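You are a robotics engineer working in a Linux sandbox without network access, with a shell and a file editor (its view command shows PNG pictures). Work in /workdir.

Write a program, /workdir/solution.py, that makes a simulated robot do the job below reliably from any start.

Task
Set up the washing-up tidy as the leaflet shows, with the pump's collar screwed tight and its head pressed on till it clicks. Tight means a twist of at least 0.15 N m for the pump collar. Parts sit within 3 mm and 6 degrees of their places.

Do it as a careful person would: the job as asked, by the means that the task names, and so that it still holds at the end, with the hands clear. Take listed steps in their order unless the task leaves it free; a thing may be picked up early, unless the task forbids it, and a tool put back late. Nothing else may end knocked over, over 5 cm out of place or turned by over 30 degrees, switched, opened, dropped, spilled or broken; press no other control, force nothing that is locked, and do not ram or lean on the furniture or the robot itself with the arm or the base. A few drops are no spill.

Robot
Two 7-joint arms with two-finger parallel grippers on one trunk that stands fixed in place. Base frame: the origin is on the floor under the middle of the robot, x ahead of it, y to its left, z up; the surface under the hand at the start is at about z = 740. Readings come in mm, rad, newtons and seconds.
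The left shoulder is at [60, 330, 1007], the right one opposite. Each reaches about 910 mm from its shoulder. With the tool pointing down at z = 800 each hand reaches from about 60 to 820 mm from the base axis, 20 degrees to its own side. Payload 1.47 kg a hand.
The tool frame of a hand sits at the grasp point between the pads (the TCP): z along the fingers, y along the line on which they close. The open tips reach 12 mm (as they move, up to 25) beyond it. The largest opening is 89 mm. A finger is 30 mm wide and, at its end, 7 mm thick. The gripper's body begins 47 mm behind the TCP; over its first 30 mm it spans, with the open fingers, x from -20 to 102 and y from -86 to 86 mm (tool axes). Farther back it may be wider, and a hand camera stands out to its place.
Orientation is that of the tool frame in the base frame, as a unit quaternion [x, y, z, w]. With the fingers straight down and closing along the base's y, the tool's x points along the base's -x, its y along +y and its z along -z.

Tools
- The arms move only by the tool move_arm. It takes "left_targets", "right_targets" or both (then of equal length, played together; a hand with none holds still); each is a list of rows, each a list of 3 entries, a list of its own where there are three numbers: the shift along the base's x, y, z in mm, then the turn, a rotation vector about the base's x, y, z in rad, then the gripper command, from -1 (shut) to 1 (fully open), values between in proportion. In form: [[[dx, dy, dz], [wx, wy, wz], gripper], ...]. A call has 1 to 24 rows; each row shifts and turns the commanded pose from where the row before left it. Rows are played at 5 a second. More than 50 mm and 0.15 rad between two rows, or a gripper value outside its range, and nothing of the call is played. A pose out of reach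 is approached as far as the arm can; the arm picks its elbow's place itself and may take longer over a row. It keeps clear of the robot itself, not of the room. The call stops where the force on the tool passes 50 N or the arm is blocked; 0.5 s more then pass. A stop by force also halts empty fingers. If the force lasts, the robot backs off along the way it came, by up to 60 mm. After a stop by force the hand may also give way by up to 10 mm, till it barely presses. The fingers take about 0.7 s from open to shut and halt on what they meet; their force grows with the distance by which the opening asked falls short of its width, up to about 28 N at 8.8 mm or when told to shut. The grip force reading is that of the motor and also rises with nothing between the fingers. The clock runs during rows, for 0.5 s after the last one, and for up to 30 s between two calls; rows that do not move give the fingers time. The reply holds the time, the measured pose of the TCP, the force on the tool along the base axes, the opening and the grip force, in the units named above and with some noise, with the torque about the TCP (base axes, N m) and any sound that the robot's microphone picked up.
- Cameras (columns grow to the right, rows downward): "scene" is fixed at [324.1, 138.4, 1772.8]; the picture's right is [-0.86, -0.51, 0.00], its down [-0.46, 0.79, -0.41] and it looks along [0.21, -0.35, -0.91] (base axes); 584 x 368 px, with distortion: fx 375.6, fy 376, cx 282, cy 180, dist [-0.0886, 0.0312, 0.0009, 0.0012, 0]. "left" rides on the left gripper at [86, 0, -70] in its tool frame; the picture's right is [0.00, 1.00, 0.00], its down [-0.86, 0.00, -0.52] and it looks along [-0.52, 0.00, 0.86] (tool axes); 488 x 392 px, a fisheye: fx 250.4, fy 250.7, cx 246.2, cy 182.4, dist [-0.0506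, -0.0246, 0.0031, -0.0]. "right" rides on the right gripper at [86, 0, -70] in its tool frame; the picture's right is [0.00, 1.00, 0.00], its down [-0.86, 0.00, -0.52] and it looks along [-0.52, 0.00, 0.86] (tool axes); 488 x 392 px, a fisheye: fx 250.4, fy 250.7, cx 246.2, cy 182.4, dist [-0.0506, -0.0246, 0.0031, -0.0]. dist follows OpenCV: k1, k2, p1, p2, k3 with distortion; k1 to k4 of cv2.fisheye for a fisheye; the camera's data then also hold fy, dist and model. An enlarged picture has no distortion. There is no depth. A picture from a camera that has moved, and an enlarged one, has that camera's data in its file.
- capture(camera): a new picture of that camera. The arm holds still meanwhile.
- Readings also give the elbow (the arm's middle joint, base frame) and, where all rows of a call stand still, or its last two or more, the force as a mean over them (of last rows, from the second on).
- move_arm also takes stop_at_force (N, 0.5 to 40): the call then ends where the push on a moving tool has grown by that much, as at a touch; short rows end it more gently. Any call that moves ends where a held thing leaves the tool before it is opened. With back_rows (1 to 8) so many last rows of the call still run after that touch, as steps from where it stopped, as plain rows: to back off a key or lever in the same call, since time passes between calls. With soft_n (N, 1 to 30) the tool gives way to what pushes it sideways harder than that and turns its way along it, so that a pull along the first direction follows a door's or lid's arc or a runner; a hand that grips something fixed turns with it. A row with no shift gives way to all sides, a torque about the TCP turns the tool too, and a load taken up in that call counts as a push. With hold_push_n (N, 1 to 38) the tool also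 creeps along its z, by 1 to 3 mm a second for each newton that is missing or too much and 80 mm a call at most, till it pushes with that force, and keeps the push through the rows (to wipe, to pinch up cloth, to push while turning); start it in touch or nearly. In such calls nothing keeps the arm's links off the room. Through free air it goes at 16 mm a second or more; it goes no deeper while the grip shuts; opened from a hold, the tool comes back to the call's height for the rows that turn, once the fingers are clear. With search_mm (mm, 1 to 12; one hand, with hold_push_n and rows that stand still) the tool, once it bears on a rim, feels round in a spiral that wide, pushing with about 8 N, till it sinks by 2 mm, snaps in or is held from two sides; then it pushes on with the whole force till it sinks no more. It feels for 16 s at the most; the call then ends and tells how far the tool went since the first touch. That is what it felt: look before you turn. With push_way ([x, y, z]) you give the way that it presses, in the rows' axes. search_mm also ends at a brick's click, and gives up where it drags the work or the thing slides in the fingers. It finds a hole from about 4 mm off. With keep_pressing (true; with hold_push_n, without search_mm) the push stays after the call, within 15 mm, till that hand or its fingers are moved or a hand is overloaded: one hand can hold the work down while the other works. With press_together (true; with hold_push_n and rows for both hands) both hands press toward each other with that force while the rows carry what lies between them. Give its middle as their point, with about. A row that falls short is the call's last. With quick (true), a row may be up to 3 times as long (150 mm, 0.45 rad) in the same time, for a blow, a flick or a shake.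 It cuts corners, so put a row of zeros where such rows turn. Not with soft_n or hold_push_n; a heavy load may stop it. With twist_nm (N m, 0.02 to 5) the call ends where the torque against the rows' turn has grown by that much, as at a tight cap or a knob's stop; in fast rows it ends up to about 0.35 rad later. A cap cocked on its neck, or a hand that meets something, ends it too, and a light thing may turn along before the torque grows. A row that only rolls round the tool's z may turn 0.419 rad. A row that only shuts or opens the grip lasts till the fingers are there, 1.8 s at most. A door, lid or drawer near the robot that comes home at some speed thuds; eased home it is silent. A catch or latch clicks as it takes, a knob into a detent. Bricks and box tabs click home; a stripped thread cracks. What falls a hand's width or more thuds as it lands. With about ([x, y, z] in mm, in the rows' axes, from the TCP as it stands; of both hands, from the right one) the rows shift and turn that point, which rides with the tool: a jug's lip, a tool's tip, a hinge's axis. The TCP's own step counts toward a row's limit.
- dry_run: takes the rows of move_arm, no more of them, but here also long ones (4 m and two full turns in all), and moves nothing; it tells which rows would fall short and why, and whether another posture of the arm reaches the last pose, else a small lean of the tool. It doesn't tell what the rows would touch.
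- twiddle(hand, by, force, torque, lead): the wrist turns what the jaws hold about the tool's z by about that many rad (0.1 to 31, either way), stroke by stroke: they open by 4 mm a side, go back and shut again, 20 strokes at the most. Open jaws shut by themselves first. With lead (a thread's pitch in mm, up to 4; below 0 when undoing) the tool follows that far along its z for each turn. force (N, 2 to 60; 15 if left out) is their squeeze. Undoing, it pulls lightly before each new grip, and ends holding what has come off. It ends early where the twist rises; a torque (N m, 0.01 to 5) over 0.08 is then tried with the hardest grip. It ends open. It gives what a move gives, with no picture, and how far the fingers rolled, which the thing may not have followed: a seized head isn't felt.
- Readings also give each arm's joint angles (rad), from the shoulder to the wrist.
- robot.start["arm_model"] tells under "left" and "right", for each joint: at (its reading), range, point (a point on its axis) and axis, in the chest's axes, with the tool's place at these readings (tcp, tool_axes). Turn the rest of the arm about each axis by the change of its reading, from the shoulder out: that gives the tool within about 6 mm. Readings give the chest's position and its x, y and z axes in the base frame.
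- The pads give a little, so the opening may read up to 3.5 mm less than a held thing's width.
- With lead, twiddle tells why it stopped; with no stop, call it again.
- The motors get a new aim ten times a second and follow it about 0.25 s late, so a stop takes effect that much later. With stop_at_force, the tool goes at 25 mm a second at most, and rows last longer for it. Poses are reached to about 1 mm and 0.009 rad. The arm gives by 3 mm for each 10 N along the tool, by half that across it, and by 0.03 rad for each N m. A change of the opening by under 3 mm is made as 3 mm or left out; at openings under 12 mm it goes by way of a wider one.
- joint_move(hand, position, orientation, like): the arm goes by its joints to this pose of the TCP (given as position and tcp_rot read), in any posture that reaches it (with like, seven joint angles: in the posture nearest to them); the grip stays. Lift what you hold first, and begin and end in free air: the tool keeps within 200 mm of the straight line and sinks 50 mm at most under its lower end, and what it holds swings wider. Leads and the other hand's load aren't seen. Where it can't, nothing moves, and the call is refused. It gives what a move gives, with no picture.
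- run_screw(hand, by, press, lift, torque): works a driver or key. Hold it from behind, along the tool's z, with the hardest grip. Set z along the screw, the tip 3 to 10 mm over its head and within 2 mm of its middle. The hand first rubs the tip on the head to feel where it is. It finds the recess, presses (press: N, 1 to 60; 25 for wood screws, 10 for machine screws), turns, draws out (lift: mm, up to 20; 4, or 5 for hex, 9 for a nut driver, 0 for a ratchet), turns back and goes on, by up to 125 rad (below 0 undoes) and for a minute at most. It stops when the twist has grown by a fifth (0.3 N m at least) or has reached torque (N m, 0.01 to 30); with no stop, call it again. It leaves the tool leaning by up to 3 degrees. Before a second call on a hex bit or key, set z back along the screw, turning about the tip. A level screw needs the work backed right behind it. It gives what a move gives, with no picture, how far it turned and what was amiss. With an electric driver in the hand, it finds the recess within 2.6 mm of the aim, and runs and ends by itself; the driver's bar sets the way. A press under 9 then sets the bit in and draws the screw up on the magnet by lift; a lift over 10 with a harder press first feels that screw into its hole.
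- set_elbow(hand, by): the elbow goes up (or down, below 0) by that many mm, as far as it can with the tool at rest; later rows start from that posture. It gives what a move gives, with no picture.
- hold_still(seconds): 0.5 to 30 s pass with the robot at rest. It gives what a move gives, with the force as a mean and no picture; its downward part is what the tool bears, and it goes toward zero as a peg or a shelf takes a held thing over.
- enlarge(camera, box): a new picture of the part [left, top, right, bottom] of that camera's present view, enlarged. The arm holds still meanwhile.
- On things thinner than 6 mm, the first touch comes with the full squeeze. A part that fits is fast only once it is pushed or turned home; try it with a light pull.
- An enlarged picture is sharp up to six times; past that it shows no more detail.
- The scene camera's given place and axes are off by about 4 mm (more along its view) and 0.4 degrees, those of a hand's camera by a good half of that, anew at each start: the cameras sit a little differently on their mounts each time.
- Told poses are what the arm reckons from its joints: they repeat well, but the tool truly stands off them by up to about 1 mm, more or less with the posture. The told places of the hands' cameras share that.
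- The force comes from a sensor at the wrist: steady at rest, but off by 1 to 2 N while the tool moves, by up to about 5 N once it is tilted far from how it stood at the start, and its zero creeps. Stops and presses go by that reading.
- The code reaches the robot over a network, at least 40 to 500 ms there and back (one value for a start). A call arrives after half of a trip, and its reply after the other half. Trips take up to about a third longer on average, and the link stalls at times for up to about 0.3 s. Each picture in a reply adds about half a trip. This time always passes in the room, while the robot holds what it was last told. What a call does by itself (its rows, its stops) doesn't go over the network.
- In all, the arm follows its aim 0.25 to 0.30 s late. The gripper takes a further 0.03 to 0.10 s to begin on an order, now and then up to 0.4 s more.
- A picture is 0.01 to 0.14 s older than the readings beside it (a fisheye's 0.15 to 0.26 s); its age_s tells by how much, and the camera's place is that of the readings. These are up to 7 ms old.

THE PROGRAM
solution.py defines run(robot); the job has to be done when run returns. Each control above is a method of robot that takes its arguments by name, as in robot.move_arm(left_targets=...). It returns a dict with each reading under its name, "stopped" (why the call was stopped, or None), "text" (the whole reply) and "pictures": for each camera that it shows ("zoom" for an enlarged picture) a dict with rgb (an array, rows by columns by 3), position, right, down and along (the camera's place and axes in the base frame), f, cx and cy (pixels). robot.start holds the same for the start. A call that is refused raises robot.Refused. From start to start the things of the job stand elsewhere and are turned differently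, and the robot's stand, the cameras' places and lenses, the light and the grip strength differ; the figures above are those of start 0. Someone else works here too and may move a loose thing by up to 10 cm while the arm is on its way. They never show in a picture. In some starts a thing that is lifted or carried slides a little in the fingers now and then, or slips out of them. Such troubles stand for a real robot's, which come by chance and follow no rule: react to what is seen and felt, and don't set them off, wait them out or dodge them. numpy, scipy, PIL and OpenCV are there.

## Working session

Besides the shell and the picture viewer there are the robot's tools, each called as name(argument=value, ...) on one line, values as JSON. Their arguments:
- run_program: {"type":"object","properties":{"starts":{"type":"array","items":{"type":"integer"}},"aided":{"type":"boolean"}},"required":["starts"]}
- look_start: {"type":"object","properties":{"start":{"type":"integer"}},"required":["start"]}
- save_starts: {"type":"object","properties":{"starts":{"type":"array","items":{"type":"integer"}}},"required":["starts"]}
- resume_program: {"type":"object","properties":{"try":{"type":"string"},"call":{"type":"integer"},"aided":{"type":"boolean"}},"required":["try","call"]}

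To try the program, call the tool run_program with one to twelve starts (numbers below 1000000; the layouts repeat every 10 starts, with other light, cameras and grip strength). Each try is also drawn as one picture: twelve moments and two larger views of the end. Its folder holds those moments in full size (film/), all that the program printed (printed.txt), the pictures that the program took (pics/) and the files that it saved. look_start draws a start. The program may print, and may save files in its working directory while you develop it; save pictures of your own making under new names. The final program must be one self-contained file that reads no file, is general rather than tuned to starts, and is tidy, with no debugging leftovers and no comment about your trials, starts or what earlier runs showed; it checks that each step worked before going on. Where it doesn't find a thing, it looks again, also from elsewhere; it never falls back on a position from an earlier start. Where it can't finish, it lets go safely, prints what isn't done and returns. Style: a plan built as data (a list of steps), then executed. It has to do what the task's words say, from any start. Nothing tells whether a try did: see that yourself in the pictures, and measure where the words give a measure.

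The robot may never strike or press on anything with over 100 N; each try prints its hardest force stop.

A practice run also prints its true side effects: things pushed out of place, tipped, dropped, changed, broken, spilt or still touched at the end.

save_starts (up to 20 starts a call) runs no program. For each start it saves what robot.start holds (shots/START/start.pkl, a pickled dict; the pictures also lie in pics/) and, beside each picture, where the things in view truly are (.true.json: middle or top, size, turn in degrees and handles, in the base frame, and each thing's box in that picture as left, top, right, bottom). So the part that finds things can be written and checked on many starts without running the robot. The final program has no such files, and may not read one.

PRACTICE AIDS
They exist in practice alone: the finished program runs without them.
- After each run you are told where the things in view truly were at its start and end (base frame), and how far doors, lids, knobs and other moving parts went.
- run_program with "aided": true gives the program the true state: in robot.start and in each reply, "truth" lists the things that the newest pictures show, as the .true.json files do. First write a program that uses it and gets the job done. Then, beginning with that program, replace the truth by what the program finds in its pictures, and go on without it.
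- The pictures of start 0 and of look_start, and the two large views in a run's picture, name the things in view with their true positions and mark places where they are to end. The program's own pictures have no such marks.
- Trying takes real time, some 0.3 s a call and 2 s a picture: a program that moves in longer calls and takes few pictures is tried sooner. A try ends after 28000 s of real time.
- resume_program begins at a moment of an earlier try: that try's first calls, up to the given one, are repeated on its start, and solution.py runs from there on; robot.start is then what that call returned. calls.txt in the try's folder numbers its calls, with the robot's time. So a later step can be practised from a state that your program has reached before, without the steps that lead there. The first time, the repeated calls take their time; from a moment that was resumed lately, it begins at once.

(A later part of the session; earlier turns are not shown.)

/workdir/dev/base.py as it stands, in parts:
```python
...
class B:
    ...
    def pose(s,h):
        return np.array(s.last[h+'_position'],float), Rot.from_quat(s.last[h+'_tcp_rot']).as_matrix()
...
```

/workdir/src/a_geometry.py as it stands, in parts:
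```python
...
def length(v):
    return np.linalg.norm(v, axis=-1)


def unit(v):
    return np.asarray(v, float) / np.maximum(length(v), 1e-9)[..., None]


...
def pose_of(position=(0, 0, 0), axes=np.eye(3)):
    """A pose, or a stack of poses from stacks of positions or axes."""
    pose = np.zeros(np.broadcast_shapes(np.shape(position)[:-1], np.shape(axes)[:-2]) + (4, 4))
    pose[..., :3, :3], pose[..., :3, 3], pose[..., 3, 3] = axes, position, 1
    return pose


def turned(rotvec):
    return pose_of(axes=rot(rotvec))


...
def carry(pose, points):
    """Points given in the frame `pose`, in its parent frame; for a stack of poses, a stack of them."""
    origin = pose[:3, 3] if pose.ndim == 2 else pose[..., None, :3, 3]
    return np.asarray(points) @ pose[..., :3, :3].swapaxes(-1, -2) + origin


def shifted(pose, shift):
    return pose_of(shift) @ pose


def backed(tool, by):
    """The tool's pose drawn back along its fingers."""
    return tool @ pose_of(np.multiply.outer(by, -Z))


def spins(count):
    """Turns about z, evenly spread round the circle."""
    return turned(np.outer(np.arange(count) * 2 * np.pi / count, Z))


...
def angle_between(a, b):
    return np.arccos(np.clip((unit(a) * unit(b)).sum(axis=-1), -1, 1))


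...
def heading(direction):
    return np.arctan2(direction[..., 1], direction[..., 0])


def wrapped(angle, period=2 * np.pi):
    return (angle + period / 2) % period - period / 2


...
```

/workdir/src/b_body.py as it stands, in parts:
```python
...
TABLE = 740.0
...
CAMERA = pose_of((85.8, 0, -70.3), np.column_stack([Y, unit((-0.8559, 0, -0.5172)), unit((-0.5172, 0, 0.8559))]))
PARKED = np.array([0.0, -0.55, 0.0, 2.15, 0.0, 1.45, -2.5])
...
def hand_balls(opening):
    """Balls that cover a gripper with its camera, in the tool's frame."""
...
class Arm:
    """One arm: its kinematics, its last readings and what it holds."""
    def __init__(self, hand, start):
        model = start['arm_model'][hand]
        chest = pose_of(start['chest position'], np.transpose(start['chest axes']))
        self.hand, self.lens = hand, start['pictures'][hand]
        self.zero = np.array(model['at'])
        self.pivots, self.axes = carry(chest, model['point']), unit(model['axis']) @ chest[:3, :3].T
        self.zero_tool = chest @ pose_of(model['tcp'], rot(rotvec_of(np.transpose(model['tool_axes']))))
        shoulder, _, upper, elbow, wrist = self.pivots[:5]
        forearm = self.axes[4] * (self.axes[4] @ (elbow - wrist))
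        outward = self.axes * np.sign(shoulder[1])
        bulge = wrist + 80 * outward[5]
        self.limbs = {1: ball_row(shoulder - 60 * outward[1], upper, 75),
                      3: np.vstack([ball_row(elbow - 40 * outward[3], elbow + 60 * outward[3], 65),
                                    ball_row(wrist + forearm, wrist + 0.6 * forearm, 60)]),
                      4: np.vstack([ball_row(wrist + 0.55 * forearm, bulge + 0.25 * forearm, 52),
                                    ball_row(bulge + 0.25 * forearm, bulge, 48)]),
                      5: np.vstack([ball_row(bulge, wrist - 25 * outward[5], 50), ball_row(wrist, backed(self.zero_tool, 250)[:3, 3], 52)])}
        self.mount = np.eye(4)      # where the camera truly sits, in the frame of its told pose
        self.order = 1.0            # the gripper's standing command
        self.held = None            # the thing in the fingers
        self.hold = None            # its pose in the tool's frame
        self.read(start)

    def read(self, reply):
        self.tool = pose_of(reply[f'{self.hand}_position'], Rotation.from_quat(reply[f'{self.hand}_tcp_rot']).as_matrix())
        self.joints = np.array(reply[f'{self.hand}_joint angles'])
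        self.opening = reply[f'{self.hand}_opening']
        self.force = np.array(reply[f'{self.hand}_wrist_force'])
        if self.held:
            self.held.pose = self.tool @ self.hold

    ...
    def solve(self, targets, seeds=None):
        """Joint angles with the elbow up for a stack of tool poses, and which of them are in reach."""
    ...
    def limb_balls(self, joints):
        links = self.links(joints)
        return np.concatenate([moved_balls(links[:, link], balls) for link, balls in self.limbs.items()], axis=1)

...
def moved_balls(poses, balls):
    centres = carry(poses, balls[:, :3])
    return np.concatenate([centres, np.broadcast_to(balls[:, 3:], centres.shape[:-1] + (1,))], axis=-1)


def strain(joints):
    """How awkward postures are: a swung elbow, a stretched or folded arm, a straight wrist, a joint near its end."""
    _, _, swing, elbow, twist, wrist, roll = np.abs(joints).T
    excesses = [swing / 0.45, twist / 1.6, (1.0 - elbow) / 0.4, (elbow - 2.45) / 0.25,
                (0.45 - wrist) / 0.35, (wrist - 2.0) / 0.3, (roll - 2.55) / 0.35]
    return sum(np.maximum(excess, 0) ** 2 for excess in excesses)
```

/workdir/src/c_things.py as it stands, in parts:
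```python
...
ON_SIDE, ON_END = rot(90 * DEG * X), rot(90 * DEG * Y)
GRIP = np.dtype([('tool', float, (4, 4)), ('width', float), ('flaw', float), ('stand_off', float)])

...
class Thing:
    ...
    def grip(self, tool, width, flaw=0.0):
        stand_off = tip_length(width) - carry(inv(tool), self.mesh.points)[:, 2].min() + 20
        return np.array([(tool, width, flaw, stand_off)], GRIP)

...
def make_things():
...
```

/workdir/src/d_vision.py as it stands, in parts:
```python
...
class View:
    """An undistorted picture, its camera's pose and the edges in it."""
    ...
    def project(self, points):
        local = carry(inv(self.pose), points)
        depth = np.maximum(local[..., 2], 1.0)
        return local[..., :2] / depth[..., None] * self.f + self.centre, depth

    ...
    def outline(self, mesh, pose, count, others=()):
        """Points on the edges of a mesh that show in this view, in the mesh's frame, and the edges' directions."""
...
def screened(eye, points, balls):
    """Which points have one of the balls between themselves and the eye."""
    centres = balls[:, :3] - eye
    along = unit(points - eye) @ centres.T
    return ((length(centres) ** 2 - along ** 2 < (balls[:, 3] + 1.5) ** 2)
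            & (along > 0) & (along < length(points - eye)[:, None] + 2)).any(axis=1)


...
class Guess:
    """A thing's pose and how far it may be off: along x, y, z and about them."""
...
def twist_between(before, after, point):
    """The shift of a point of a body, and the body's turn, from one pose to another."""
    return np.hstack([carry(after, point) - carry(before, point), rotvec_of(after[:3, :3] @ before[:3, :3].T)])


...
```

```bash
cd /workdir && cat > src/e_room.py <<'E'


# ---------------------------------------------------------------- keeping clear, and choosing paths and grips

FAR = 40.0                                  # gaps wider than this are all alike
BENCH = np.array([[-400, -575], [410, 620]])  # the free part of the bench, from the tray's middle
HOVER = 9.0                                 # a part is lined up this high over the rim of its seat
DETOUR = 6.0                                # the cost of setting a part down to take it anew


class Room:
    """What an arm has to keep clear of: the bench, its walls, the things on it and the other arm."""

    def __init__(self, things, other_arm, tray):
        self.points = np.vstack([carry(thing.pose, thing.skin) for thing in things] + [np.zeros((1, 3))])
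        self.top = self.points[:, 2].max()
        self.tree = cKDTree(self.points, balanced_tree=False)
        self.other_arm = other_arm[other_arm[:, 3] > 5]
        self.other_tree = cKDTree(self.other_arm[:, :3])
        self.walls = BENCH + tray.pose[:2, 3] if tray.pose is not None else np.array([[0, -520], [950, 900]])

    def clearance(self, balls):
        """The narrowest gap that each set of balls leaves."""
        centres, radii = balls[..., :3], balls[..., 3]
        gaps = np.minimum(centres[..., 2] - TABLE - radii, FAR)
        for radius in np.unique(radii[:1]):
            low = (radii == radius) & (centres[..., 2] < self.top + radius + FAR)
            reach = radius + (FAR if radius > 5 else 12)
            gaps[low] = np.minimum(gaps[low], self.tree.query(centres[low], eps=0.05, distance_upper_bound=reach)[0] - radius)
        big = radii > 5
        apart, nearest = self.other_tree.query(centres[big])
        to_walls = np.minimum(self.walls[1, 0] - centres[big][:, 0], centres[big][:, 1] - self.walls[0, 1]) + 15
        gaps[big] = np.minimum(gaps[big], np.minimum(apart - self.other_arm[nearest, 3] - 15, to_walls) - radii[big])
        return gaps.min(axis=-1)

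    def in_sight(self, eyes, points):
        """For each eye, the share of the points that it sees."""
        rays = eyes[:, None] - points
        steps = points[:, None] + unit(rays)[:, :, None] * np.arange(10, 200, 6)[:, None]
        blocked = (self.tree.query(steps, distance_upper_bound=4)[0] < 4).any(axis=2)
        return 1 - (blocked | [screened(eye, points, self.other_arm) for eye in eyes]).mean(axis=1)

    def rise(self, thing, pose):
        """How far the thing has to be lifted to come free of its neighbours."""
        heights = np.arange(25, 150, 10)
        gaps = self.clearance(moved_balls(shifted(pose, np.outer(heights, Z)), thing.balls))
        return heights[np.argmax(np.minimum(gaps, 8) - heights / 40)]


def find_route(arm, room, goal):
    """Postures that lead the arm to `goal` through free air, or None."""
    def escapes(joints):
        tool = arm.tools(joints[None])[0]
        reached, valid = arm.solve(np.array([backed(tool, 70), shifted(tool, 70 * Z), shifted(backed(tool, 60), 110 * Z)]), joints)
        drawn_in = joints + 0.55 * (PARKED - joints) * [0, 1, 0, 1, 0, 0, 0]
        return [joints, *reached[valid], drawn_in]

    @lru_cache(None)
    def cost(a, b):
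        if a == b:
            return 0.0
        count = int(np.abs(np.subtract(b, a)) @ [36, 36, 24, 24, 14, 14, 7]) + 3
        gaps = room.clearance(arm.balls(np.linspace(a, b, count)))
        steps = np.arange(count)
        wanted = np.minimum(gaps[0] + 3 * steps if a == tuple(arm.joints) else FAR,
                            gaps[-1] + 3 * steps[::-1] if b == tuple(goal) else FAR)
        if (gaps < np.minimum(wanted - 4, 12)).any() or gaps[1:].min() < min(1.0, gaps[0] - 1):
            return np.inf
        return 1 + count / 60 + (np.maximum(np.minimum(wanted, 30) - gaps, 0) ** 2).sum() / 300

    routes = [[arm.joints, goal]]
    if cost(tuple(arm.joints), tuple(goal)) > 2.5:
        routes = [[arm.joints, leave, *between, come, goal] for leave, come in itertools.product(escapes(arm.joints), escapes(goal))
                  for between in ([], [np.hstack([PARKED[:6], (leave[6] + come[6]) / 2])] if leave is not arm.joints else [])]
    totals = [sum(cost(tuple(a), tuple(b)) for a, b in zip(route, route[1:])) for route in routes]
    route = routes[int(np.argmin(totals))]
    return [b for a, b in zip(route, route[1:]) if b is not a] if np.isfinite(min(totals)) else None


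def gap_for(width):
    """The opening with which the fingers go over a thing."""
    return min(round(width + 11), 88)


def rate_grips(arm, room, poses, grips, rise):
    """The cost of reaching in to each grip at each pose and of rising from there; inf where it can't be done."""
    tools = poses @ grips['tool']
    costs = np.full(len(tools), np.inf)
    for width in np.unique(grips['width']):
        wide, shut = hand_balls(gap_for(width)), hand_balls(round(width))
        live = np.flatnonzero((grips['width'] == width) & (tools[:, 2, 2] < 0.1))
        live = live[(carry(tools[live], shut[:, :3])[..., 2] - shut[:, 3]).min(axis=1) > TABLE + 1]
        if not len(live):
            continue
        at, away, above = tools[live], backed(tools[live], grips['stand_off'][live]), shifted(tools[live], rise * Z)
        joints, valid = arm.solve(at)
        ends = [arm.solve(end, joints) for end in (away, above)]
        for end_joints, end_valid in ends:
            valid &= end_valid & (np.abs(end_joints - joints).max(axis=1) < 0.9)
        gaps = np.where(valid, FAR, -FAR)
        sweeps = [(wide, at), (shut, at), (wide, (2 * at + away) / 3), (wide, (at + 2 * away) / 3), (wide, away),
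                  (shut, (2 * at + above) / 3), (shut, (at + 2 * above) / 3), (shut, above)]
        for balls, stations in sweeps:
            free = gaps > 0.8
            gaps[free] = np.minimum(gaps[free], room.clearance(moved_balls(stations[free], balls)))
        for posture in (joints, ends[0][0]) if (gaps > 0.8).any() else ():
            free = gaps > 0.8
            gaps[free] = np.minimum(gaps[free], room.clearance(arm.limb_balls(posture[free])))
        awkward = np.max([strain(posture) for posture in (joints, ends[0][0], ends[1][0])], axis=0)
        lean = angle_between(at[:, :3, 2], -Z) / (35 * DEG)
        costs[live] = np.where(gaps > 0.8, lean ** 2 + awkward + (np.maximum(7 - gaps, 0) / 3.5) ** 2, np.inf)
    return costs


def best_turns(arm, room, thing, poses, grips, rise):
    """For each pose and grip: the least cost over the thing's equal sides, and the pose, so turned, that has it."""
    variants = np.broadcast_to(np.array(poses)[:, None, None] @ spins(thing.sides), (len(poses), len(grips), thing.sides, 4, 4))
    each = np.broadcast_to(grips[None, :, None], variants.shape[:3])
    costs = rate_grips(arm, room, variants.reshape(-1, 4, 4), each.ravel(), rise).reshape(variants.shape[:3])
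    return costs.min(axis=2), np.take_along_axis(variants, costs.argmin(axis=2)[..., None, None, None], axis=2)[:, :, 0]


def stopovers(room, thing, board):
    """Poses on free spots of the board in which the thing lies nearly as upright as now, or more so."""
    spots = carry(board.pose, [(x, y, 10) for x in range(-230, 231, 20) for y in range(-90, 91, 20)])
    taken = room.points[room.points[:, 2] > spots[0, 2] + 3, :2]
    freedom = np.minimum(cKDTree(taken).query(spots[:, :2])[0], 110) - length(spots - thing.middle) / 20
    best = spots[np.argmax(freedom)]
    second = spots[np.argmax(np.where(length(spots - best) > 200, freedom, -np.inf))]
    return [pose_of(spot) @ spin @ rest for spot in (best, second) for rest in thing.rests
            if thing.pose[2, 2] - 0.75 < rest[2, 2] < thing.pose[2, 2] + 1.5
            for spin in spins(8 if abs(rest[2, 2]) < 0.9 else max(8 // thing.sides, 1))]


@dataclass
class Move:
    """How to take a thing and where to put it."""
    cost: float
    arm: Arm
    grip: np.void
    start: np.ndarray   # the thing's pose now, turned so that the grip suits
    end: np.ndarray
    final: bool         # whether `end` is its seat


def plan_move(rooms, thing, seat, board):
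    """The best move of a thing to its seat, or else to a stopover from where it gets there; None if there is none."""
    holder = next((arm for arm in rooms if arm.held is thing), None)
    moves, takes, puts = [], {}, {}
    for arm, room in rooms.items():
        if holder is None:
            grips = thing.grips
            (costs,), (starts,) = best_turns(arm, room, thing, [thing.pose], grips, room.rise(thing, thing.pose))
            costs = costs + grips['flaw']
        elif arm is holder:
            grips, costs, starts = thing.grip(inv(arm.hold), arm.opening), np.zeros(1), thing.pose[None]
        else:
            continue
        best = [i for i in np.argsort(costs)[:40] if np.isfinite(costs[i])]
        if best:
            takes[arm] = grips, costs, starts = grips[best], costs[best], starts[best]
            (more,), (ends,) = best_turns(arm, room, thing, [seat.pose], grips, seat.depth + HOVER + 15)
            moves += [Move(costs[i] + more[i] + seat.lean_cost(ends[i] @ grips['tool'][i]), arm, grips[i], starts[i], ends[i], True)
                      for i in range(len(best))]
    if takes and min(move.cost for move in moves) > DETOUR + 4:
        places = stopovers(next(iter(rooms.values())), thing, board)
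        onward = np.array([30 + 10 * (1 - place[2, 2]) for place in places])
        for arm, room in rooms.items():
            (costs,), (ends,) = best_turns(arm, room, thing, [seat.pose], thing.grips, seat.depth + HOVER + 15)
            costs = costs + thing.grips['flaw'] + seat.lean_cost(ends @ thing.grips['tool'])
            best = np.argsort(costs)[:16]
            onward = np.minimum(onward, (best_turns(arm, room, thing, places, thing.grips[best], 25)[0] + costs[best]).min(axis=1))
        for arm, (grips, costs, starts) in takes.items():
            more, ends = best_turns(arm, rooms[arm], thing, places, grips[:16], 25)
            totals = DETOUR + costs[:16] + more + onward[:, None]
            k, i = np.unravel_index(np.argmin(totals), totals.shape)
            moves.append(Move(totals[k, i], arm, grips[i], starts[i], ends[k, i], False))
    return min((move for move in moves if np.isfinite(move.cost)), key=lambda move: move.cost, default=None)


def plan_view(arm, room, points, unlike, distances):
    """A posture from which the arm's camera sees the points well, from another side than the eyes in `unlike`."""
    middle = points.mean(axis=0)
    ways = np.array([rot(turn * Z) @ rot(-slope * DEG * Y) @ X for slope in (28, 42, 56, 72) for turn in np.arange(16) * np.pi / 8])
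    eyes = np.vstack([middle + distance * ways for distance in distances])
    aims = unit(middle - eyes)
    level = unit(np.cross(aims, Z))
    cameras = pose_of(eyes, np.stack([level, np.cross(aims, level), aims], axis=2))[:, None] @ spins(8) @ turned(-10 * DEG * X)
    joints, valid = arm.solve(cameras.reshape(-1, 4, 4) @ inv(CAMERA))
    joints, eyes, valid = np.vstack([joints, arm.joints]), np.vstack([eyes, (arm.tool @ CAMERA)[:3, 3]]), np.append(valid, True)
    merits = 8 * (1 - room.in_sight(eyes, points)) + length(eyes - middle) / 200 + (unit(eyes - middle)[:, 2] - 0.7) ** 2 * 6
    for eye in unlike:
        merits += (np.maximum(60 * DEG - angle_between(eyes - middle, eye - middle), 0) / (22 * DEG)) ** 2
    seen = carry(inv(arm.tool @ CAMERA), points)
    valid[-1] = (angle_between(seen, unit((0, -0.3, 1))) < 30 * DEG).all()
    costs = np.append(merits[:-1].repeat(8) + 0.8, merits[-1]) + strain(joints) + np.abs(joints - arm.joints).max(axis=1) / 4
    best = [i for i in np.argsort(np.where(valid, costs, np.inf))[:150] if valid[i]]
    costs = costs[best] + (np.maximum(FAR - room.clearance(arm.balls(joints[best])), 0) / 6) ** 2
    return [joints[best[i]] for i in np.argsort(costs)[:4] if costs[i] < 30]
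E
cat > src/f_rig.py <<'E'


# ---------------------------------------------------------------- moving and looking

class Setback(Exception):
    """Something didn't go as meant; the step is taken up anew."""


class Rig:
    """The robot with its arms, and what is known of the things on the bench."""

    def __init__(self, robot, things):
        self.robot, self.things = robot, things
        self.arms = [Arm(hand, robot.start) for hand in ('left', 'right')]
        self.settled = True

    def other(self, arm):
        return self.arms[arm is self.arms[0]]

    def placed(self, *but):
        return [thing for thing in vars(self.things).values() if thing.pose is not None and thing not in but]

    def room(self, arm, *but, parked=False):
        """The arm's surroundings without its load and the things named, if need be with the other arm taken as parked."""
        other = self.other(arm)
        balls = other.balls((PARKED if parked else other.joints)[None])[0]
        return Room(self.placed(arm.held, *but), balls, self.things.tray)

    def call(self, control, **arguments):
        """Runs a control that gives readings, and tells why it was stopped, if it was."""
        self.reply = getattr(self.robot, control)(**arguments)
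        self.settled = control == 'hold_still'
        for arm in self.arms:
            arm.read(self.reply)
        if self.reply['stopped'] or 'sound' in self.reply['text']: log('   !', control, self.reply['stopped'], sounds(self.reply))  # dev
        for arm in self.arms:
            if arm.held and arm.opening < 0.45 * arm.gripped:
                thing, arm.held = arm.held, None
                thing.pose = None
                raise Setback(f'the {thing.name} slipped out of the fingers')
        return self.reply['stopped']

    def play(self, arm, rows, **options):
        """Plays (shift, turn) rows with the gripper as it is told to be."""
        rows = [[list(map(float, shift)), list(map(float, turn)), arm.order] for shift, turn in rows]
        for first in range(0, len(rows), 24):
            stopped = self.call('move_arm', **{f'{arm.hand}_targets': rows[first:first + 24]}, **options)
            if stopped:
                return stopped
        return None

    def slide(self, arm, target, step=20.0, **options):
        """Moves the tool along a straight line, by `step` mm a row."""
        twist = twist_between(arm.tool, target, np.zeros(3))
        count = int(max(length(twist[:3]) / step, length(twist[3:]) / 0.08)) + 1
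        return self.play(arm, [(twist[:3] / count, twist[3:] / count)] * count, **options)

    def open_to(self, arm, opening):
        arm.held, arm.order = None, float(np.clip(opening / 44 - 1, -1, 1))
        self.play(arm, [(np.zeros(3), np.zeros(3))])

    def take_posture(self, arm, joints, tool=None, halvings=2):
        tool = arm.tools(joints[None])[0] if tool is None else tool
        try:
            stopped = self.call('joint_move', hand=arm.hand, position=tool[:3, 3].tolist(), like=joints.tolist(),
                                orientation=Rotation.from_matrix(tool[:3, :3]).as_quat().tolist())
        except self.robot.Refused as refusal:
            log('   refused', refusal)  # dev
            if not halvings:
                raise Setback(f'the {arm.hand} arm refuses a move: {refusal}')
            self.take_posture(arm, (arm.joints + joints) / 2, halvings=halvings - 1)
            return self.take_posture(arm, joints, tool, halvings - 1)
        if np.abs(arm.joints - joints).max() > 0.1: log('   posture', np.round(joints, 2), 'got', arm.joints)  # dev
        if stopped:
            raise Setback(f'the {arm.hand} arm was stopped on its way: {stopped}')

    def follow(self, arm, route, tool=None):
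        for joints in route[:-1]:
            self.take_posture(arm, joints)
        self.take_posture(arm, route[-1], tool)

    def park(self, arm):
        if np.abs(arm.joints - PARKED)[:6].max() > 0.1:
            route = find_route(arm, self.room(arm), np.append(PARKED[:6], np.clip(arm.joints[6], -2.5, 2.5)))
            if route is None:
                raise Setback(f'the {arm.hand} arm has no free way back')
            self.follow(arm, route)

    def travel(self, arm, tool, work):
        """Brings the tool through free air to a pose from which it can slide on to the pose `work`."""
        (joints,), _ = arm.solve(tool[None], arm.solve(work[None])[0])
        if self.room(arm).other_gap(arm.balls(np.vstack([arm.solve(work[None])[0], np.linspace(arm.joints, joints, 12)]))) < FAR:
            self.park(self.other(arm))
        route = find_route(arm, self.room(arm), joints)
        if route is None:
            self.park(self.other(arm))
            route = find_route(arm, self.room(arm), joints)
        if route is None:
            raise Setback(f'the {arm.hand} arm has no free way there')
        self.follow(arm, route, tool)

    def snap(self, arm, points):
        """An enlarged picture of these points from where the camera is, or None if it doesn't face them."""
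        lens, local = arm.lens, carry(inv(arm.tool @ CAMERA), points)
        angle = angle_between(local, Z)
        bent = angle * (1 + sum(k * angle ** (2 * i + 2) for i, k in enumerate(lens['dist'])))
        pixels = unit(local[:, :2]) * (lens['f'] * bent)[:, None] + (lens['cx'], lens['cy'])
        centre, half = (pixels.min(axis=0) + pixels.max(axis=0)) / 2, np.clip(np.ptp(pixels, axis=0).max() / 2, 30, 150)
        size = np.array(lens['rgb'].shape[1::-1])
        if (centre < 0).any() or (centre > size).any():
            return None
        centre = np.clip(centre, half + 1, size - half - 1)
        if not self.settled:
            self.call('hold_still', seconds=0.5)
        reply = self.robot.enlarge(camera=arm.hand, box=[int(v) for v in (*(centre - half), *(centre + half))])
        balls = np.vstack([each.balls(each.joints[None], loaded=False)[0] for each in self.arms])
        return View(reply['pictures']['zoom'], arm, balls)

    def watch(self, arm, points, unlike=(), but=(), distances=(270, 370, 470)):
        """Brings the camera to where it sees the points well, and tells whether it got there."""
        room = self.room(arm)
        for joints in plan_view(arm, room, self.room(arm, *but), points, unlike, distances):
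            if np.array_equal(joints, arm.joints):
                return True
            route = find_route(arm, room, joints)
            if route:
                self.follow(arm, route)
                return True
        return False
E
python3 - <<'E'
s=open('/workdir/src/e_room.py').read()
s=s.replace('''        apart, nearest = self.other_tree.query(centres[big])
        to_walls = np.minimum(self.walls[1, 0] - centres[big][:, 0], centres[big][:, 1] - self.walls[0, 1]) + 15
        gaps[big] = np.minimum(gaps[big], np.minimum(apart - self.other_arm[nearest, 3] - 15, to_walls) - radii[big])
        return gaps.min(axis=-1)
''','''        to_walls = np.minimum(self.walls[0] - centres[big][:, 0], centres[big][:, 1] - self.walls[1]) - radii[big]
        gaps[big] = np.minimum(gaps[big], np.minimum(to_walls, self.to_other_arm(balls[big]) - 15))
        return gaps.min(axis=-1)

    def to_other_arm(self, balls):
        apart, nearest = self.other_tree.query(balls[..., :3])
        return apart - self.other_arm[nearest, 3] - balls[..., 3]
''')
s=s.replace("self.walls = BENCH + tray.pose[:2, 3] if tray.pose is not None else np.array([[0, -520], [950, 900]])","self.walls = WALLS + tray.pose[:2, 3] if tray.pose is not None else (950, -1000)")
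s=s.replace("BENCH = np.array([[-400, -575], [410, 620]])  # the free part of the bench, from the tray's middle","WALLS = np.array([420, -595])               # the bench's back and side wall, from the tray's middle")
s=s.replace("def plan_view(arm, room, points, unlike, distances):","def plan_view(arm, room, screens, points, unlike, distances):").replace("room.in_sight(eyes","screens.in_sight(eyes")
s=s.replace('"""A posture from which','"""Postures, the best first, from which')
open('/workdir/src/e_room.py','w').write(s)
s=open('/workdir/src/f_rig.py').read()
s=s.replace('''        (joints,), _ = arm.solve(tool[None], arm.solve(work[None])[0])
        if self.room(arm).other_gap(arm.balls(np.vstack([arm.solve(work[None])[0], np.linspace(arm.joints, joints, 12)]))) < FAR:
''','''        at_work, _ = arm.solve(work[None])
        (joints,), _ = arm.solve(tool[None], at_work)
        if self.room(arm).to_other_arm(arm.balls(np.vstack([at_work, np.linspace(arm.joints, joints, 12)]))).min() < 60:
''')
open('/workdir/src/f_rig.py','w').write(s)
s=open('/workdir/src/b_body.py').read()
s=s.replace('''        self.hold = None            # its pose in the tool's frame
''','''        self.hold = None            # its pose in the tool's frame
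        self.gripped = 0.0          # the opening with which it was taken
''')
open('/workdir/src/b_body.py','w').write(s)
E
```

```text
(no output)
```

```bash
cd /workdir && cat > src/g_sight.py <<'E'


# ---------------------------------------------------------------- finding and measuring the things

SURE = 0.42         # the score from which a fit is believed


def corners(thing, margin, pose=None):
    """The corners of the box round a thing."""
    box = zip(thing.mesh.points.min(axis=0) - margin, thing.mesh.points.max(axis=0) + margin)
    return carry(thing.pose if pose is None else pose, list(itertools.product(*box)))


def landmarks(thing):
    return carry(thing.pose, thing.balls[5::10, :3])


def two_views(rig, points, frame, but, worker=None):
    """Pictures of `frame` by both cameras, from different sides; a worker's camera stays where it is."""
    if worker is None:
        worker = min(rig.arms, key=lambda arm: length(arm.pivots[0] - points.mean(axis=0)))
        rig.watch(worker, points, but=but)
    rig.watch(rig.other(worker), points, [(worker.tool @ CAMERA)[:3, 3]], but)
    return [view for view in (rig.snap(rig.other(worker), frame), rig.snap(worker, frame)) if view]


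def measure(rig, guesses, views):
    """Fits the guesses to the views; if all of them fit, the things take these poses."""
    others = [(thing.mesh, thing.pose) for thing in rig.placed(*(guess.thing for guess in guesses))]
    fit(guesses, views, others, WIDE + FINE)
    for guess in guesses: show(guess, views, others + [g.body for g in guesses if g is not guess])  # dev
    if min(guess.score for guess in guesses) < SURE:
        return False
    for guess in guesses:
        guess.thing.pose = guess.pose
    for arm in rig.arms:
        if arm.held:
            arm.hold = inv(arm.tool) @ arm.held.pose
    return True


def calibrate(rig):
    """Finds how the cameras sit on their mounts, from pictures of the tray from six sides."""
    tray, views = rig.things.tray, []
    for _, arm in itertools.product(range(3), rig.arms):
        rig.park(rig.other(arm))
        if rig.watch(arm, landmarks(tray), [view.eye for view in views if view.arm is arm], [tray], (280, 340)):
            views.append(rig.snap(arm, corners(tray, 12)))
    guess, = fit([Guess(tray, tray.pose, LEVEL * [1, 1, 0.3, 1, 1, 1])], views, [], WIDE + FINE, True, 500)
    show(guess, views, [])  # dev
    for arm in rig.arms: log('   mount', np.round(twist_between(np.eye(4), arm.mount, np.zeros(3)) * [1, 1, 1, 57.3, 57.3, 57.3], 2))  # dev
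    tray.pose = guess.pose


def survey(rig):
    for arm in rig.arms:
        rig.park(arm)
    seed_from_truth(rig)  # dev
    calibrate(rig)


def locate(rig, thing):
    views = two_views(rig, landmarks(thing), corners(thing, 15), [thing])
    if not measure(rig, [Guess(thing, thing.pose, LOOSE)], views):
        raise Setback(f'the {thing.name} is not where it was')
E
cat > src/h_job.py <<'E'


# ---------------------------------------------------------------- the job

@dataclass
class Seat:
    """Where a part belongs: at a point of another thing, upright and in line with the tray."""
    base: Thing
    at: tuple
    depth: float        # how far the part sinks in
    tray: Thing
    upright_grip: float = 0.0   # how much it matters that the hand comes from above

    @property
    def pose(self):
        return pose_of(carry(self.base.pose, self.at), rot(heading(self.tray.pose[:3, 0]) * Z))

    def lean_cost(self, tools):
        return self.upright_grip * (angle_between(tools[..., :3, 2], -Z) / (35 * DEG)) ** 2

    def nearest(self, thing):
        """The seated pose that asks the least turn of the thing."""
        off = heading((inv(self.pose) @ thing.pose)[:3, 0])
        return self.pose @ turned((off if thing.sides == ROUND else off - wrapped(off, 2 * np.pi / thing.sides)) * Z)

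    def miss(self, thing):
        """The shift and turn that would seat the thing."""
        return twist_between(thing.pose, self.nearest(thing), np.zeros(3))


def take_hold(rig, arm, thing, grip):
    """Brings the open fingers round the thing after a last look at it, and shuts them."""
    planned = thing.pose @ grip['tool']
    rig.open_to(arm, gap_for(grip['width']))
    rig.travel(arm, backed(planned, grip['stand_off']), planned)
    if not measure(rig, [Guess(thing, thing.pose, LOOSE)], two_views(rig, landmarks(thing), corners(thing, 15), [thing], arm)):
        raise Setback(f'the {thing.name} is not where it was')
    at = thing.pose @ grip['tool']
    rig.slide(arm, backed(at, grip['stand_off'] - 12))
    blocked = rig.slide(arm, at, 5, stop_at_force=6)
    if not blocked:
        arm.order = -1.0
        rig.play(arm, [(np.zeros(3), np.zeros(3))])
    log('   gripped', arm.opening, 'of', grip['width'], 'off', np.round(twist_between(at, arm.tool, np.zeros(3))[:3], 1), 'force', arm.force)  # dev
    if blocked or abs(arm.opening - grip['width'] + 1.5) > 4:
        let_go(rig, arm, grip)
        raise Setback(f'the fingers missed the {thing.name}')


def let_go(rig, arm, grip):
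    rig.open_to(arm, gap_for(grip['width']))
    rig.slide(arm, backed(arm.tool, grip['stand_off']))


def pick_up(rig, thing, move):
    arm, thing.pose = move.arm, move.start
    take_hold(rig, arm, thing, move.grip)
    rise = rig.room(arm, thing).rise(thing, thing.pose)
    arm.held, arm.hold, arm.gripped = thing, inv(arm.tool) @ thing.pose, arm.opening
    if rig.slide(arm, shifted(arm.tool, rise * Z), 5, stop_at_force=12):
        raise Setback(f'the {thing.name} does not come free')
    if not measure(rig, [Guess(thing, thing.pose, LOOSE)], two_views(rig, landmarks(thing), corners(thing, 15), [thing], arm)):
        raise Setback(f'the {thing.name} is not seen in the fingers')


def lower(rig, arm, at, height):
    """Lowers the tool to `at` till its load bears, and tells how far above `at` that was."""
    for above, step, force in ((height, 4, 6), (3, 3, 6), (-4, 1, 4)):
        if arm.tool[2, 3] > at[2, 3] + above and rig.slide(arm, shifted(at, above * Z), step, stop_at_force=force):
            break
        log('   lowered to', np.round(twist_between(at, arm.tool, np.zeros(3)) * [1, 1, 1, 57.3, 57.3, 57.3], 1), 'force', arm.force)  # dev
    log('   bears at', np.round(twist_between(at, arm.tool, np.zeros(3)) * [1, 1, 1, 57.3, 57.3, 57.3], 1), 'force', arm.force)  # dev
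    return arm.tool[2, 3] - at[2, 3]


def seat_views(rig, thing, seat, worker):
    rim = carry(seat.pose, np.array(list(itertools.product((-25, 25), (-25, 25), (seat.depth - 15, seat.depth)))))
    return two_views(rig, np.vstack([landmarks(thing)[::2], rim[1::2] + 8 * Z]), np.vstack([corners(thing, 10), rim]), [thing], worker)


def put_in(rig, thing, seat, move):
    """Lines the held thing up over its seat by sight, and lowers it in."""
    arm, hover = move.arm, (seat.depth + HOVER) * Z
    at = move.end @ inv(arm.hold)
    rig.travel(arm, shifted(at, hover + 15 * Z), at)
    rig.slide(arm, shifted(at, hover))
    for _ in range(4):
        guesses = [Guess(thing, thing.pose, LOOSE), Guess(seat.base, seat.base.pose, LEVEL)]
        if not measure(rig, guesses, seat_views(rig, thing, seat, arm)):
            raise Setback(f'the {thing.name} is not seen over its seat')
        miss = seat.miss(thing)
        at = seat.nearest(thing) @ inv(arm.hold)
        log('   miss', np.round(miss * [1, 1, 1, 57.3, 57.3, 57.3], 1))  # dev
        rig.slide(arm, shifted(at, hover), 5)
        if length(miss[:2]) < 3 and length(miss[3:]) < 3 * DEG:
            break
    short = lower(rig, arm, at, seat.depth + 2.5)
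    let_go(rig, arm, move.grip)
    guesses = [Guess(thing, thing.pose, LOOSE), Guess(seat.base, seat.base.pose, LEVEL)]
    measure(rig, guesses, seat_views(rig, thing, seat, arm))
    log('   seated miss', np.round(seat.miss(thing) * [1, 1, 1, 57.3, 57.3, 57.3], 1))  # dev


def next_move(rig, thing, seat):
    move = plan_move({arm: rig.room(arm, thing, parked=True) for arm in rig.arms}, thing, seat, rig.things.board)
    if move is None:
        raise Setback(f'there is no way to move the {thing.name}')
    log('  move', thing.name, describe(move))  # dev
    return move


def fit_part(rig, thing, seat):
    pick_up(rig, thing, next_move(rig, thing, seat))
    put_in(rig, thing, seat, next_move(rig, thing, seat))


def make_plan(things):
    t = things
    return [
        ('the sponge cradle in the middle pocket', fit_part, t.cradle, Seat(t.tray, (0, -13, 8), 16, t.tray)),
        ('the brush dish in the round pocket', fit_part, t.dish, Seat(t.tray, (82, -13, 8), 16, t.tray)),
        ('the brush in its dish', fit_part, t.brush, Seat(t.dish, (0, 0, 5), 21, t.tray)),
        ('the flask in the square pocket', fit_part, t.flask, Seat(t.tray, (-82, 0, 8), 16, t.tray)),
        ('the barrel in the flask', fit_part, t.barrel, Seat(t.flask, (0, 0, 14.6), 105, t.tray)),
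        ('the collar over the stem', fit_part, t.collar, Seat(t.barrel, (0, 0, 92.3), 46.7, t.tray, 2)),
    ]


def run(robot):
    things = make_things()
    rig = Rig(robot, things)
    survey(rig)
    for title, action, thing, seat in make_plan(things):
        log(title, 't', rig.reply['t'])  # dev
        action(rig, thing, seat)
    dump(rig)  # dev
E
cat > dev/hooks.py <<'E'


# ======================================================== development only
import pickle, time, re, os, traceback
from PIL import Image
np.set_printoptions(suppress=True, linewidth=200, precision=2)
SHOWN, TRUTH, VIEWS = [], {}, []
def log(*a): print(*a, flush=True)
def sounds(reply): return [l for l in reply['text'].split('\n') if 'sound' in l]
def describe(m):
    a, b = m.start @ m.grip['tool'], m.end @ m.grip['tool']
    f = lambda t: 'tilt %.0f az %.0f cam %.0f' % (angle_between(t[:3, 2], -Z) / DEG, heading(t[:3, 2]) / DEG, heading(t[:3, 0]) / DEG)
    return '%s cost %.1f w %.0f flaw %.1f final %s | %s -> %s at %s up %s' % (m.arm.hand, m.cost, m.grip['width'], m.grip['flaw'], m.final, f(a), f(b), np.round(m.end[:3, 3]), np.round(m.end[:3, 2], 1))
def overlay(v, mesh, pose, others):
    im = np.clip(v.rgb * 1.3, 0, 255).astype('u1').copy()
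    for u in v.project(carry(pose, v.outline(mesh, pose, 300, others)[0]))[0]:
        cv2.circle(im, (int(round(u[0])), int(round(u[1]))), 1, (255, 0, 255), -1)
    up = -v.pose[2, :2]
    k = int(round(np.arctan2(up[0], up[1]) / (np.pi / 2))) % 4
    return np.ascontiguousarray(np.rot90(im, -k))
def show(g, views, others):
    n = len(SHOWN); SHOWN.append(g)
    e = Rotation.from_matrix(g.pose[:3, :3])
    log('   [%d] %s at %s tilt %.1f yaw %.1f score %.2f %s share %s moved %.1f' % (n, g.thing.name, np.round(g.pose[:3, 3], 1), angle_between(g.pose[:3, 2], Z) / DEG, heading(g.pose[:3, 0]) / DEG, g.score, g.scores, g.shares,
        length(g.middle - g.thing.middle) if g.thing.pose is not None else -1))
    if views:
        os.makedirs('fits', exist_ok=True)
        Image.fromarray(np.hstack([cv2.resize(overlay(v, *g.body, others), (488, 488)) for v in views[:6]])).save('fits/%03d.jpg' % n, quality=88)
NAMES = {'tidy tray': 'tray', 'tidy parts board': 'board', 'sponge cradle': 'cradle', 'brush dish': 'dish', 'palm brush': 'brush', 'square flask': 'flask', 'pump barrel': 'barrel', 'pump collar': 'collar', 'pump head': 'head', 'cloth rail': 'rail'}
def seed_from_truth(rig):
    for t in rig.robot.start['truth']:
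        if t['name'] in NAMES:
            th = getattr(rig.things, NAMES[t['name']]); R = rot(t['yaw'] * DEG * Z)
            th.pose = pose_of(np.array(t['centre']) - R @ th.mesh.middle, R)
    rig.things.leaflet.pose = pose_of((746, -310, 740), rot(-88 * DEG * Z))
def dump(rig):
    log('STATE', {k: np.round(t.pose[:3].ravel(), 4).tolist() for k, t in vars(rig.things).items() if t.pose is not None})
    log('MOUNTS', [np.round(a.mount[:3].ravel(), 5).tolist() for a in rig.arms])
E
cat > dev/build.py <<'E'
import sys, glob, re
final = '--final' in sys.argv
text = ''.join(open(f).read() for f in sorted(glob.glob('/workdir/src/*.py')))
if final:
    text = ''.join(l for l in text.splitlines(True) if not l.rstrip().endswith('# dev'))
else:
    text += open('/workdir/dev/hooks.py').read() + ''.join(open(f).read() for f in sys.argv[1:])
open('/workdir/solution.py', 'w').write(text)
compile(text, 'solution.py', 'exec'); print(len(text.splitlines()), 'lines')
E
python3 dev/build.py
```

```text
1242 lines
```

run_program(starts=[1], aided=true)

```text
start 1: the program ran to its end; ended at 398 s after 230 calls; force stops 0; side effects: none; picture: runs/009_start1/film.png
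truly, at the start (base frame, mm): sponge cradle middle [492.0, -235.0, 771.0], turned 97.0 degrees; brush dish middle [616.0, -205.0, 763.0], turned -90.0 degrees; palm brush middle [698.0, -176.0, 786.0], turned -84.0 degrees; square flask middle [585.0, 205.0, 810.0], turned -5.0 degrees; pump barrel middle [651.0, 195.0, 823.0], turned -90.0 degrees; cloth rail middle [704.0, 0.0, 823.0], turned -90.0 degrees; pump collar middle [742.0, 175.0, 749.0], turned 40.0 degrees; pump head middle [672.0, 29.0, 761.0], turned 88.0 degrees; tidy tray middle [561.0, 10.0, 762.0], turned -90.0 degrees; tidy parts board middle [586.0, 10.0, 767.0], turned -90.0 degrees
truly, at the end (base frame, mm): sponge cradle middle [548.0, 10.0, 780.0], turned -90.0 degrees; brush dish middle [548.0, -72.0, 772.0], turned -135.0 degrees; palm brush middle [549.0, -73.0, 800.0], turned -136.0 degrees; square flask middle [562.0, 92.0, 819.0], turned 0.0 degrees; pump barrel middle [562.0, 92.0, 843.0], turned 71.0 degrees; cloth rail middle [704.0, 0.0, 823.0], turned -90.0 degrees; pump collar middle [562.0, 92.0, 883.0], turned -126.0 degrees; pump head middle [672.0, 29.0, 761.0], turned 88.0 degrees; tidy tray middle [561.0, 10.0, 762.0], turned -90.0 degrees; tidy parts board middle [586.0, 10.0, 767.0], turned -90.0 degrees
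e [-0.4 -0.4  0.3]
   [34] pump collar at [740.7 173.  766.1] tilt 1.1 yaw 179.5 score 0.61 [0.58 0.65] share [0.8  0.89] moved 1.1
  move pump collar left cost 0.9 w 36 flaw 0.0 final True | tilt 0 az 179 cam -2 -> tilt 1 az -122 cam -167 at [560.  93. 867.] up [0. 0. 1.]
   [35] pump collar at [560.2  91.4 923.2] tilt 1.0 yaw 13.5 score 0.66 [0.6 0.7] share [0.31 0.9 ] moved 0.8
   [36] pump barrel at [562.5  92.8 774.5] tilt 0.4 yaw 75.7 score 0.66 [0.67 0.68] share [0.55 0.57] moved 2.0
   miss [  1.8   1.1 -56.4   1.   -0.4  -0. ]
   lowered to [-0.4  0.2 48.3  0.1 -0.2  0. ] force [-0.3 -0.5 -0.4]
   ! move_arm stopped in row 16 (left hand): the force on the tool changed by as much as was asked; the commanded pose now lies on the row's line, as far along as the tool got []
   bears at [-0.1  0.1  8.5  0.1 -0.2  0. ] force [-0.3 -0.1  0.2]
   [37] pump collar at [561.7  93.4 874. ] tilt 1.6 yaw 13.8 score 0.65 [0.65 0.69] share [0.72 0.7 ] moved 1.5
   [38] pump barrel at [562.6  94.  773.8] tilt 0.4 yaw 75.7 score 0.71 [0.61 0.83] share [0.15 0.29] moved 1.3
   seated miss [ 0.4  0.3 -7.8 -0.8 -1.3  0. ]
STATE {'tray': [-0.0141, 0.9999, 0.0028, 559.4143, -0.9999, -0.0141, -0.0022, 9.3238, -0.0022, -0.0028, 1.0, 749.2519], 'board': [0.0, 1.0, 0.0, 586.0, -1.0, 0.0, 0.0, 10.0, 0.0, 0.0, 1.0, 740.0], 'leaflet': [0.0349, 0.9994, 0.0, 746.0, -0.9994, 0.0349, 0.0, -310.0, 0.0, 0.0, 1.0, 740.0], 'cradle': [-0.0024, 1.0, -0.007, 547.7496, -1.0, -0.0024, 0.0005, 9.9299, 0.0005, 0.007, 1.0, 759.5327], 'dish': [-0.7312, 0.6821, -0.0018, 548.5266, -0.6821, -0.7312, 0.0106, -71.7928, 0.0059, 0.0089, 0.9999, 760.1101], 'brush': [-0.0466, 0.9989, -0.0032, 548.6133, -0.9989, -0.0467, -0.0004, -72.3819, -0.0006, 0.0032, 1.0, 765.8343], 'flask': [-0.9998, -0.0206, -0.0027, 560.4222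, 0.0206, -0.9998, -0.0022, 92.5798, -0.0026, -0.0023, 1.0, 759.9894], 'barrel': [0.2473, -0.9689, -0.0051, 562.5846, 0.9689, 0.2474, -0.0035, 93.962, 0.0047, -0.0041, 1.0, 773.8381], 'collar': [0.9711, -0.2377, 0.0233, 561.6653, 0.2381, 0.9711, -0.0146, 93.3602, -0.0191, 0.0197, 0.9996, 873.9693], 'head': [0.0349, -0.9994, 0.0, 671.3922, 0.9994, 0.0349, 0.0, 11.5948, 0.0, 0.0, 1.0, 750.0], 'rail': [0.0, 1.0, 0.0, 704.0, -1.0, 0.0, 0.0, 0.0, 0.0, 0.0, 1.0, 753.75]}
MOUNTS [[0.99999, -0.00202, -0.00412, 2.4381, 0.00202, 1.0, 0.00019, 1.22313, 0.00412, -0.0002, 0.99999, -4.97845], [0.99998, -0.00532, -0.00227, 0.56344, 0.00533, 0.99998, 0.00431, 0.58672, 0.00225, -0.00432, 0.99999, -1.91484]]
```

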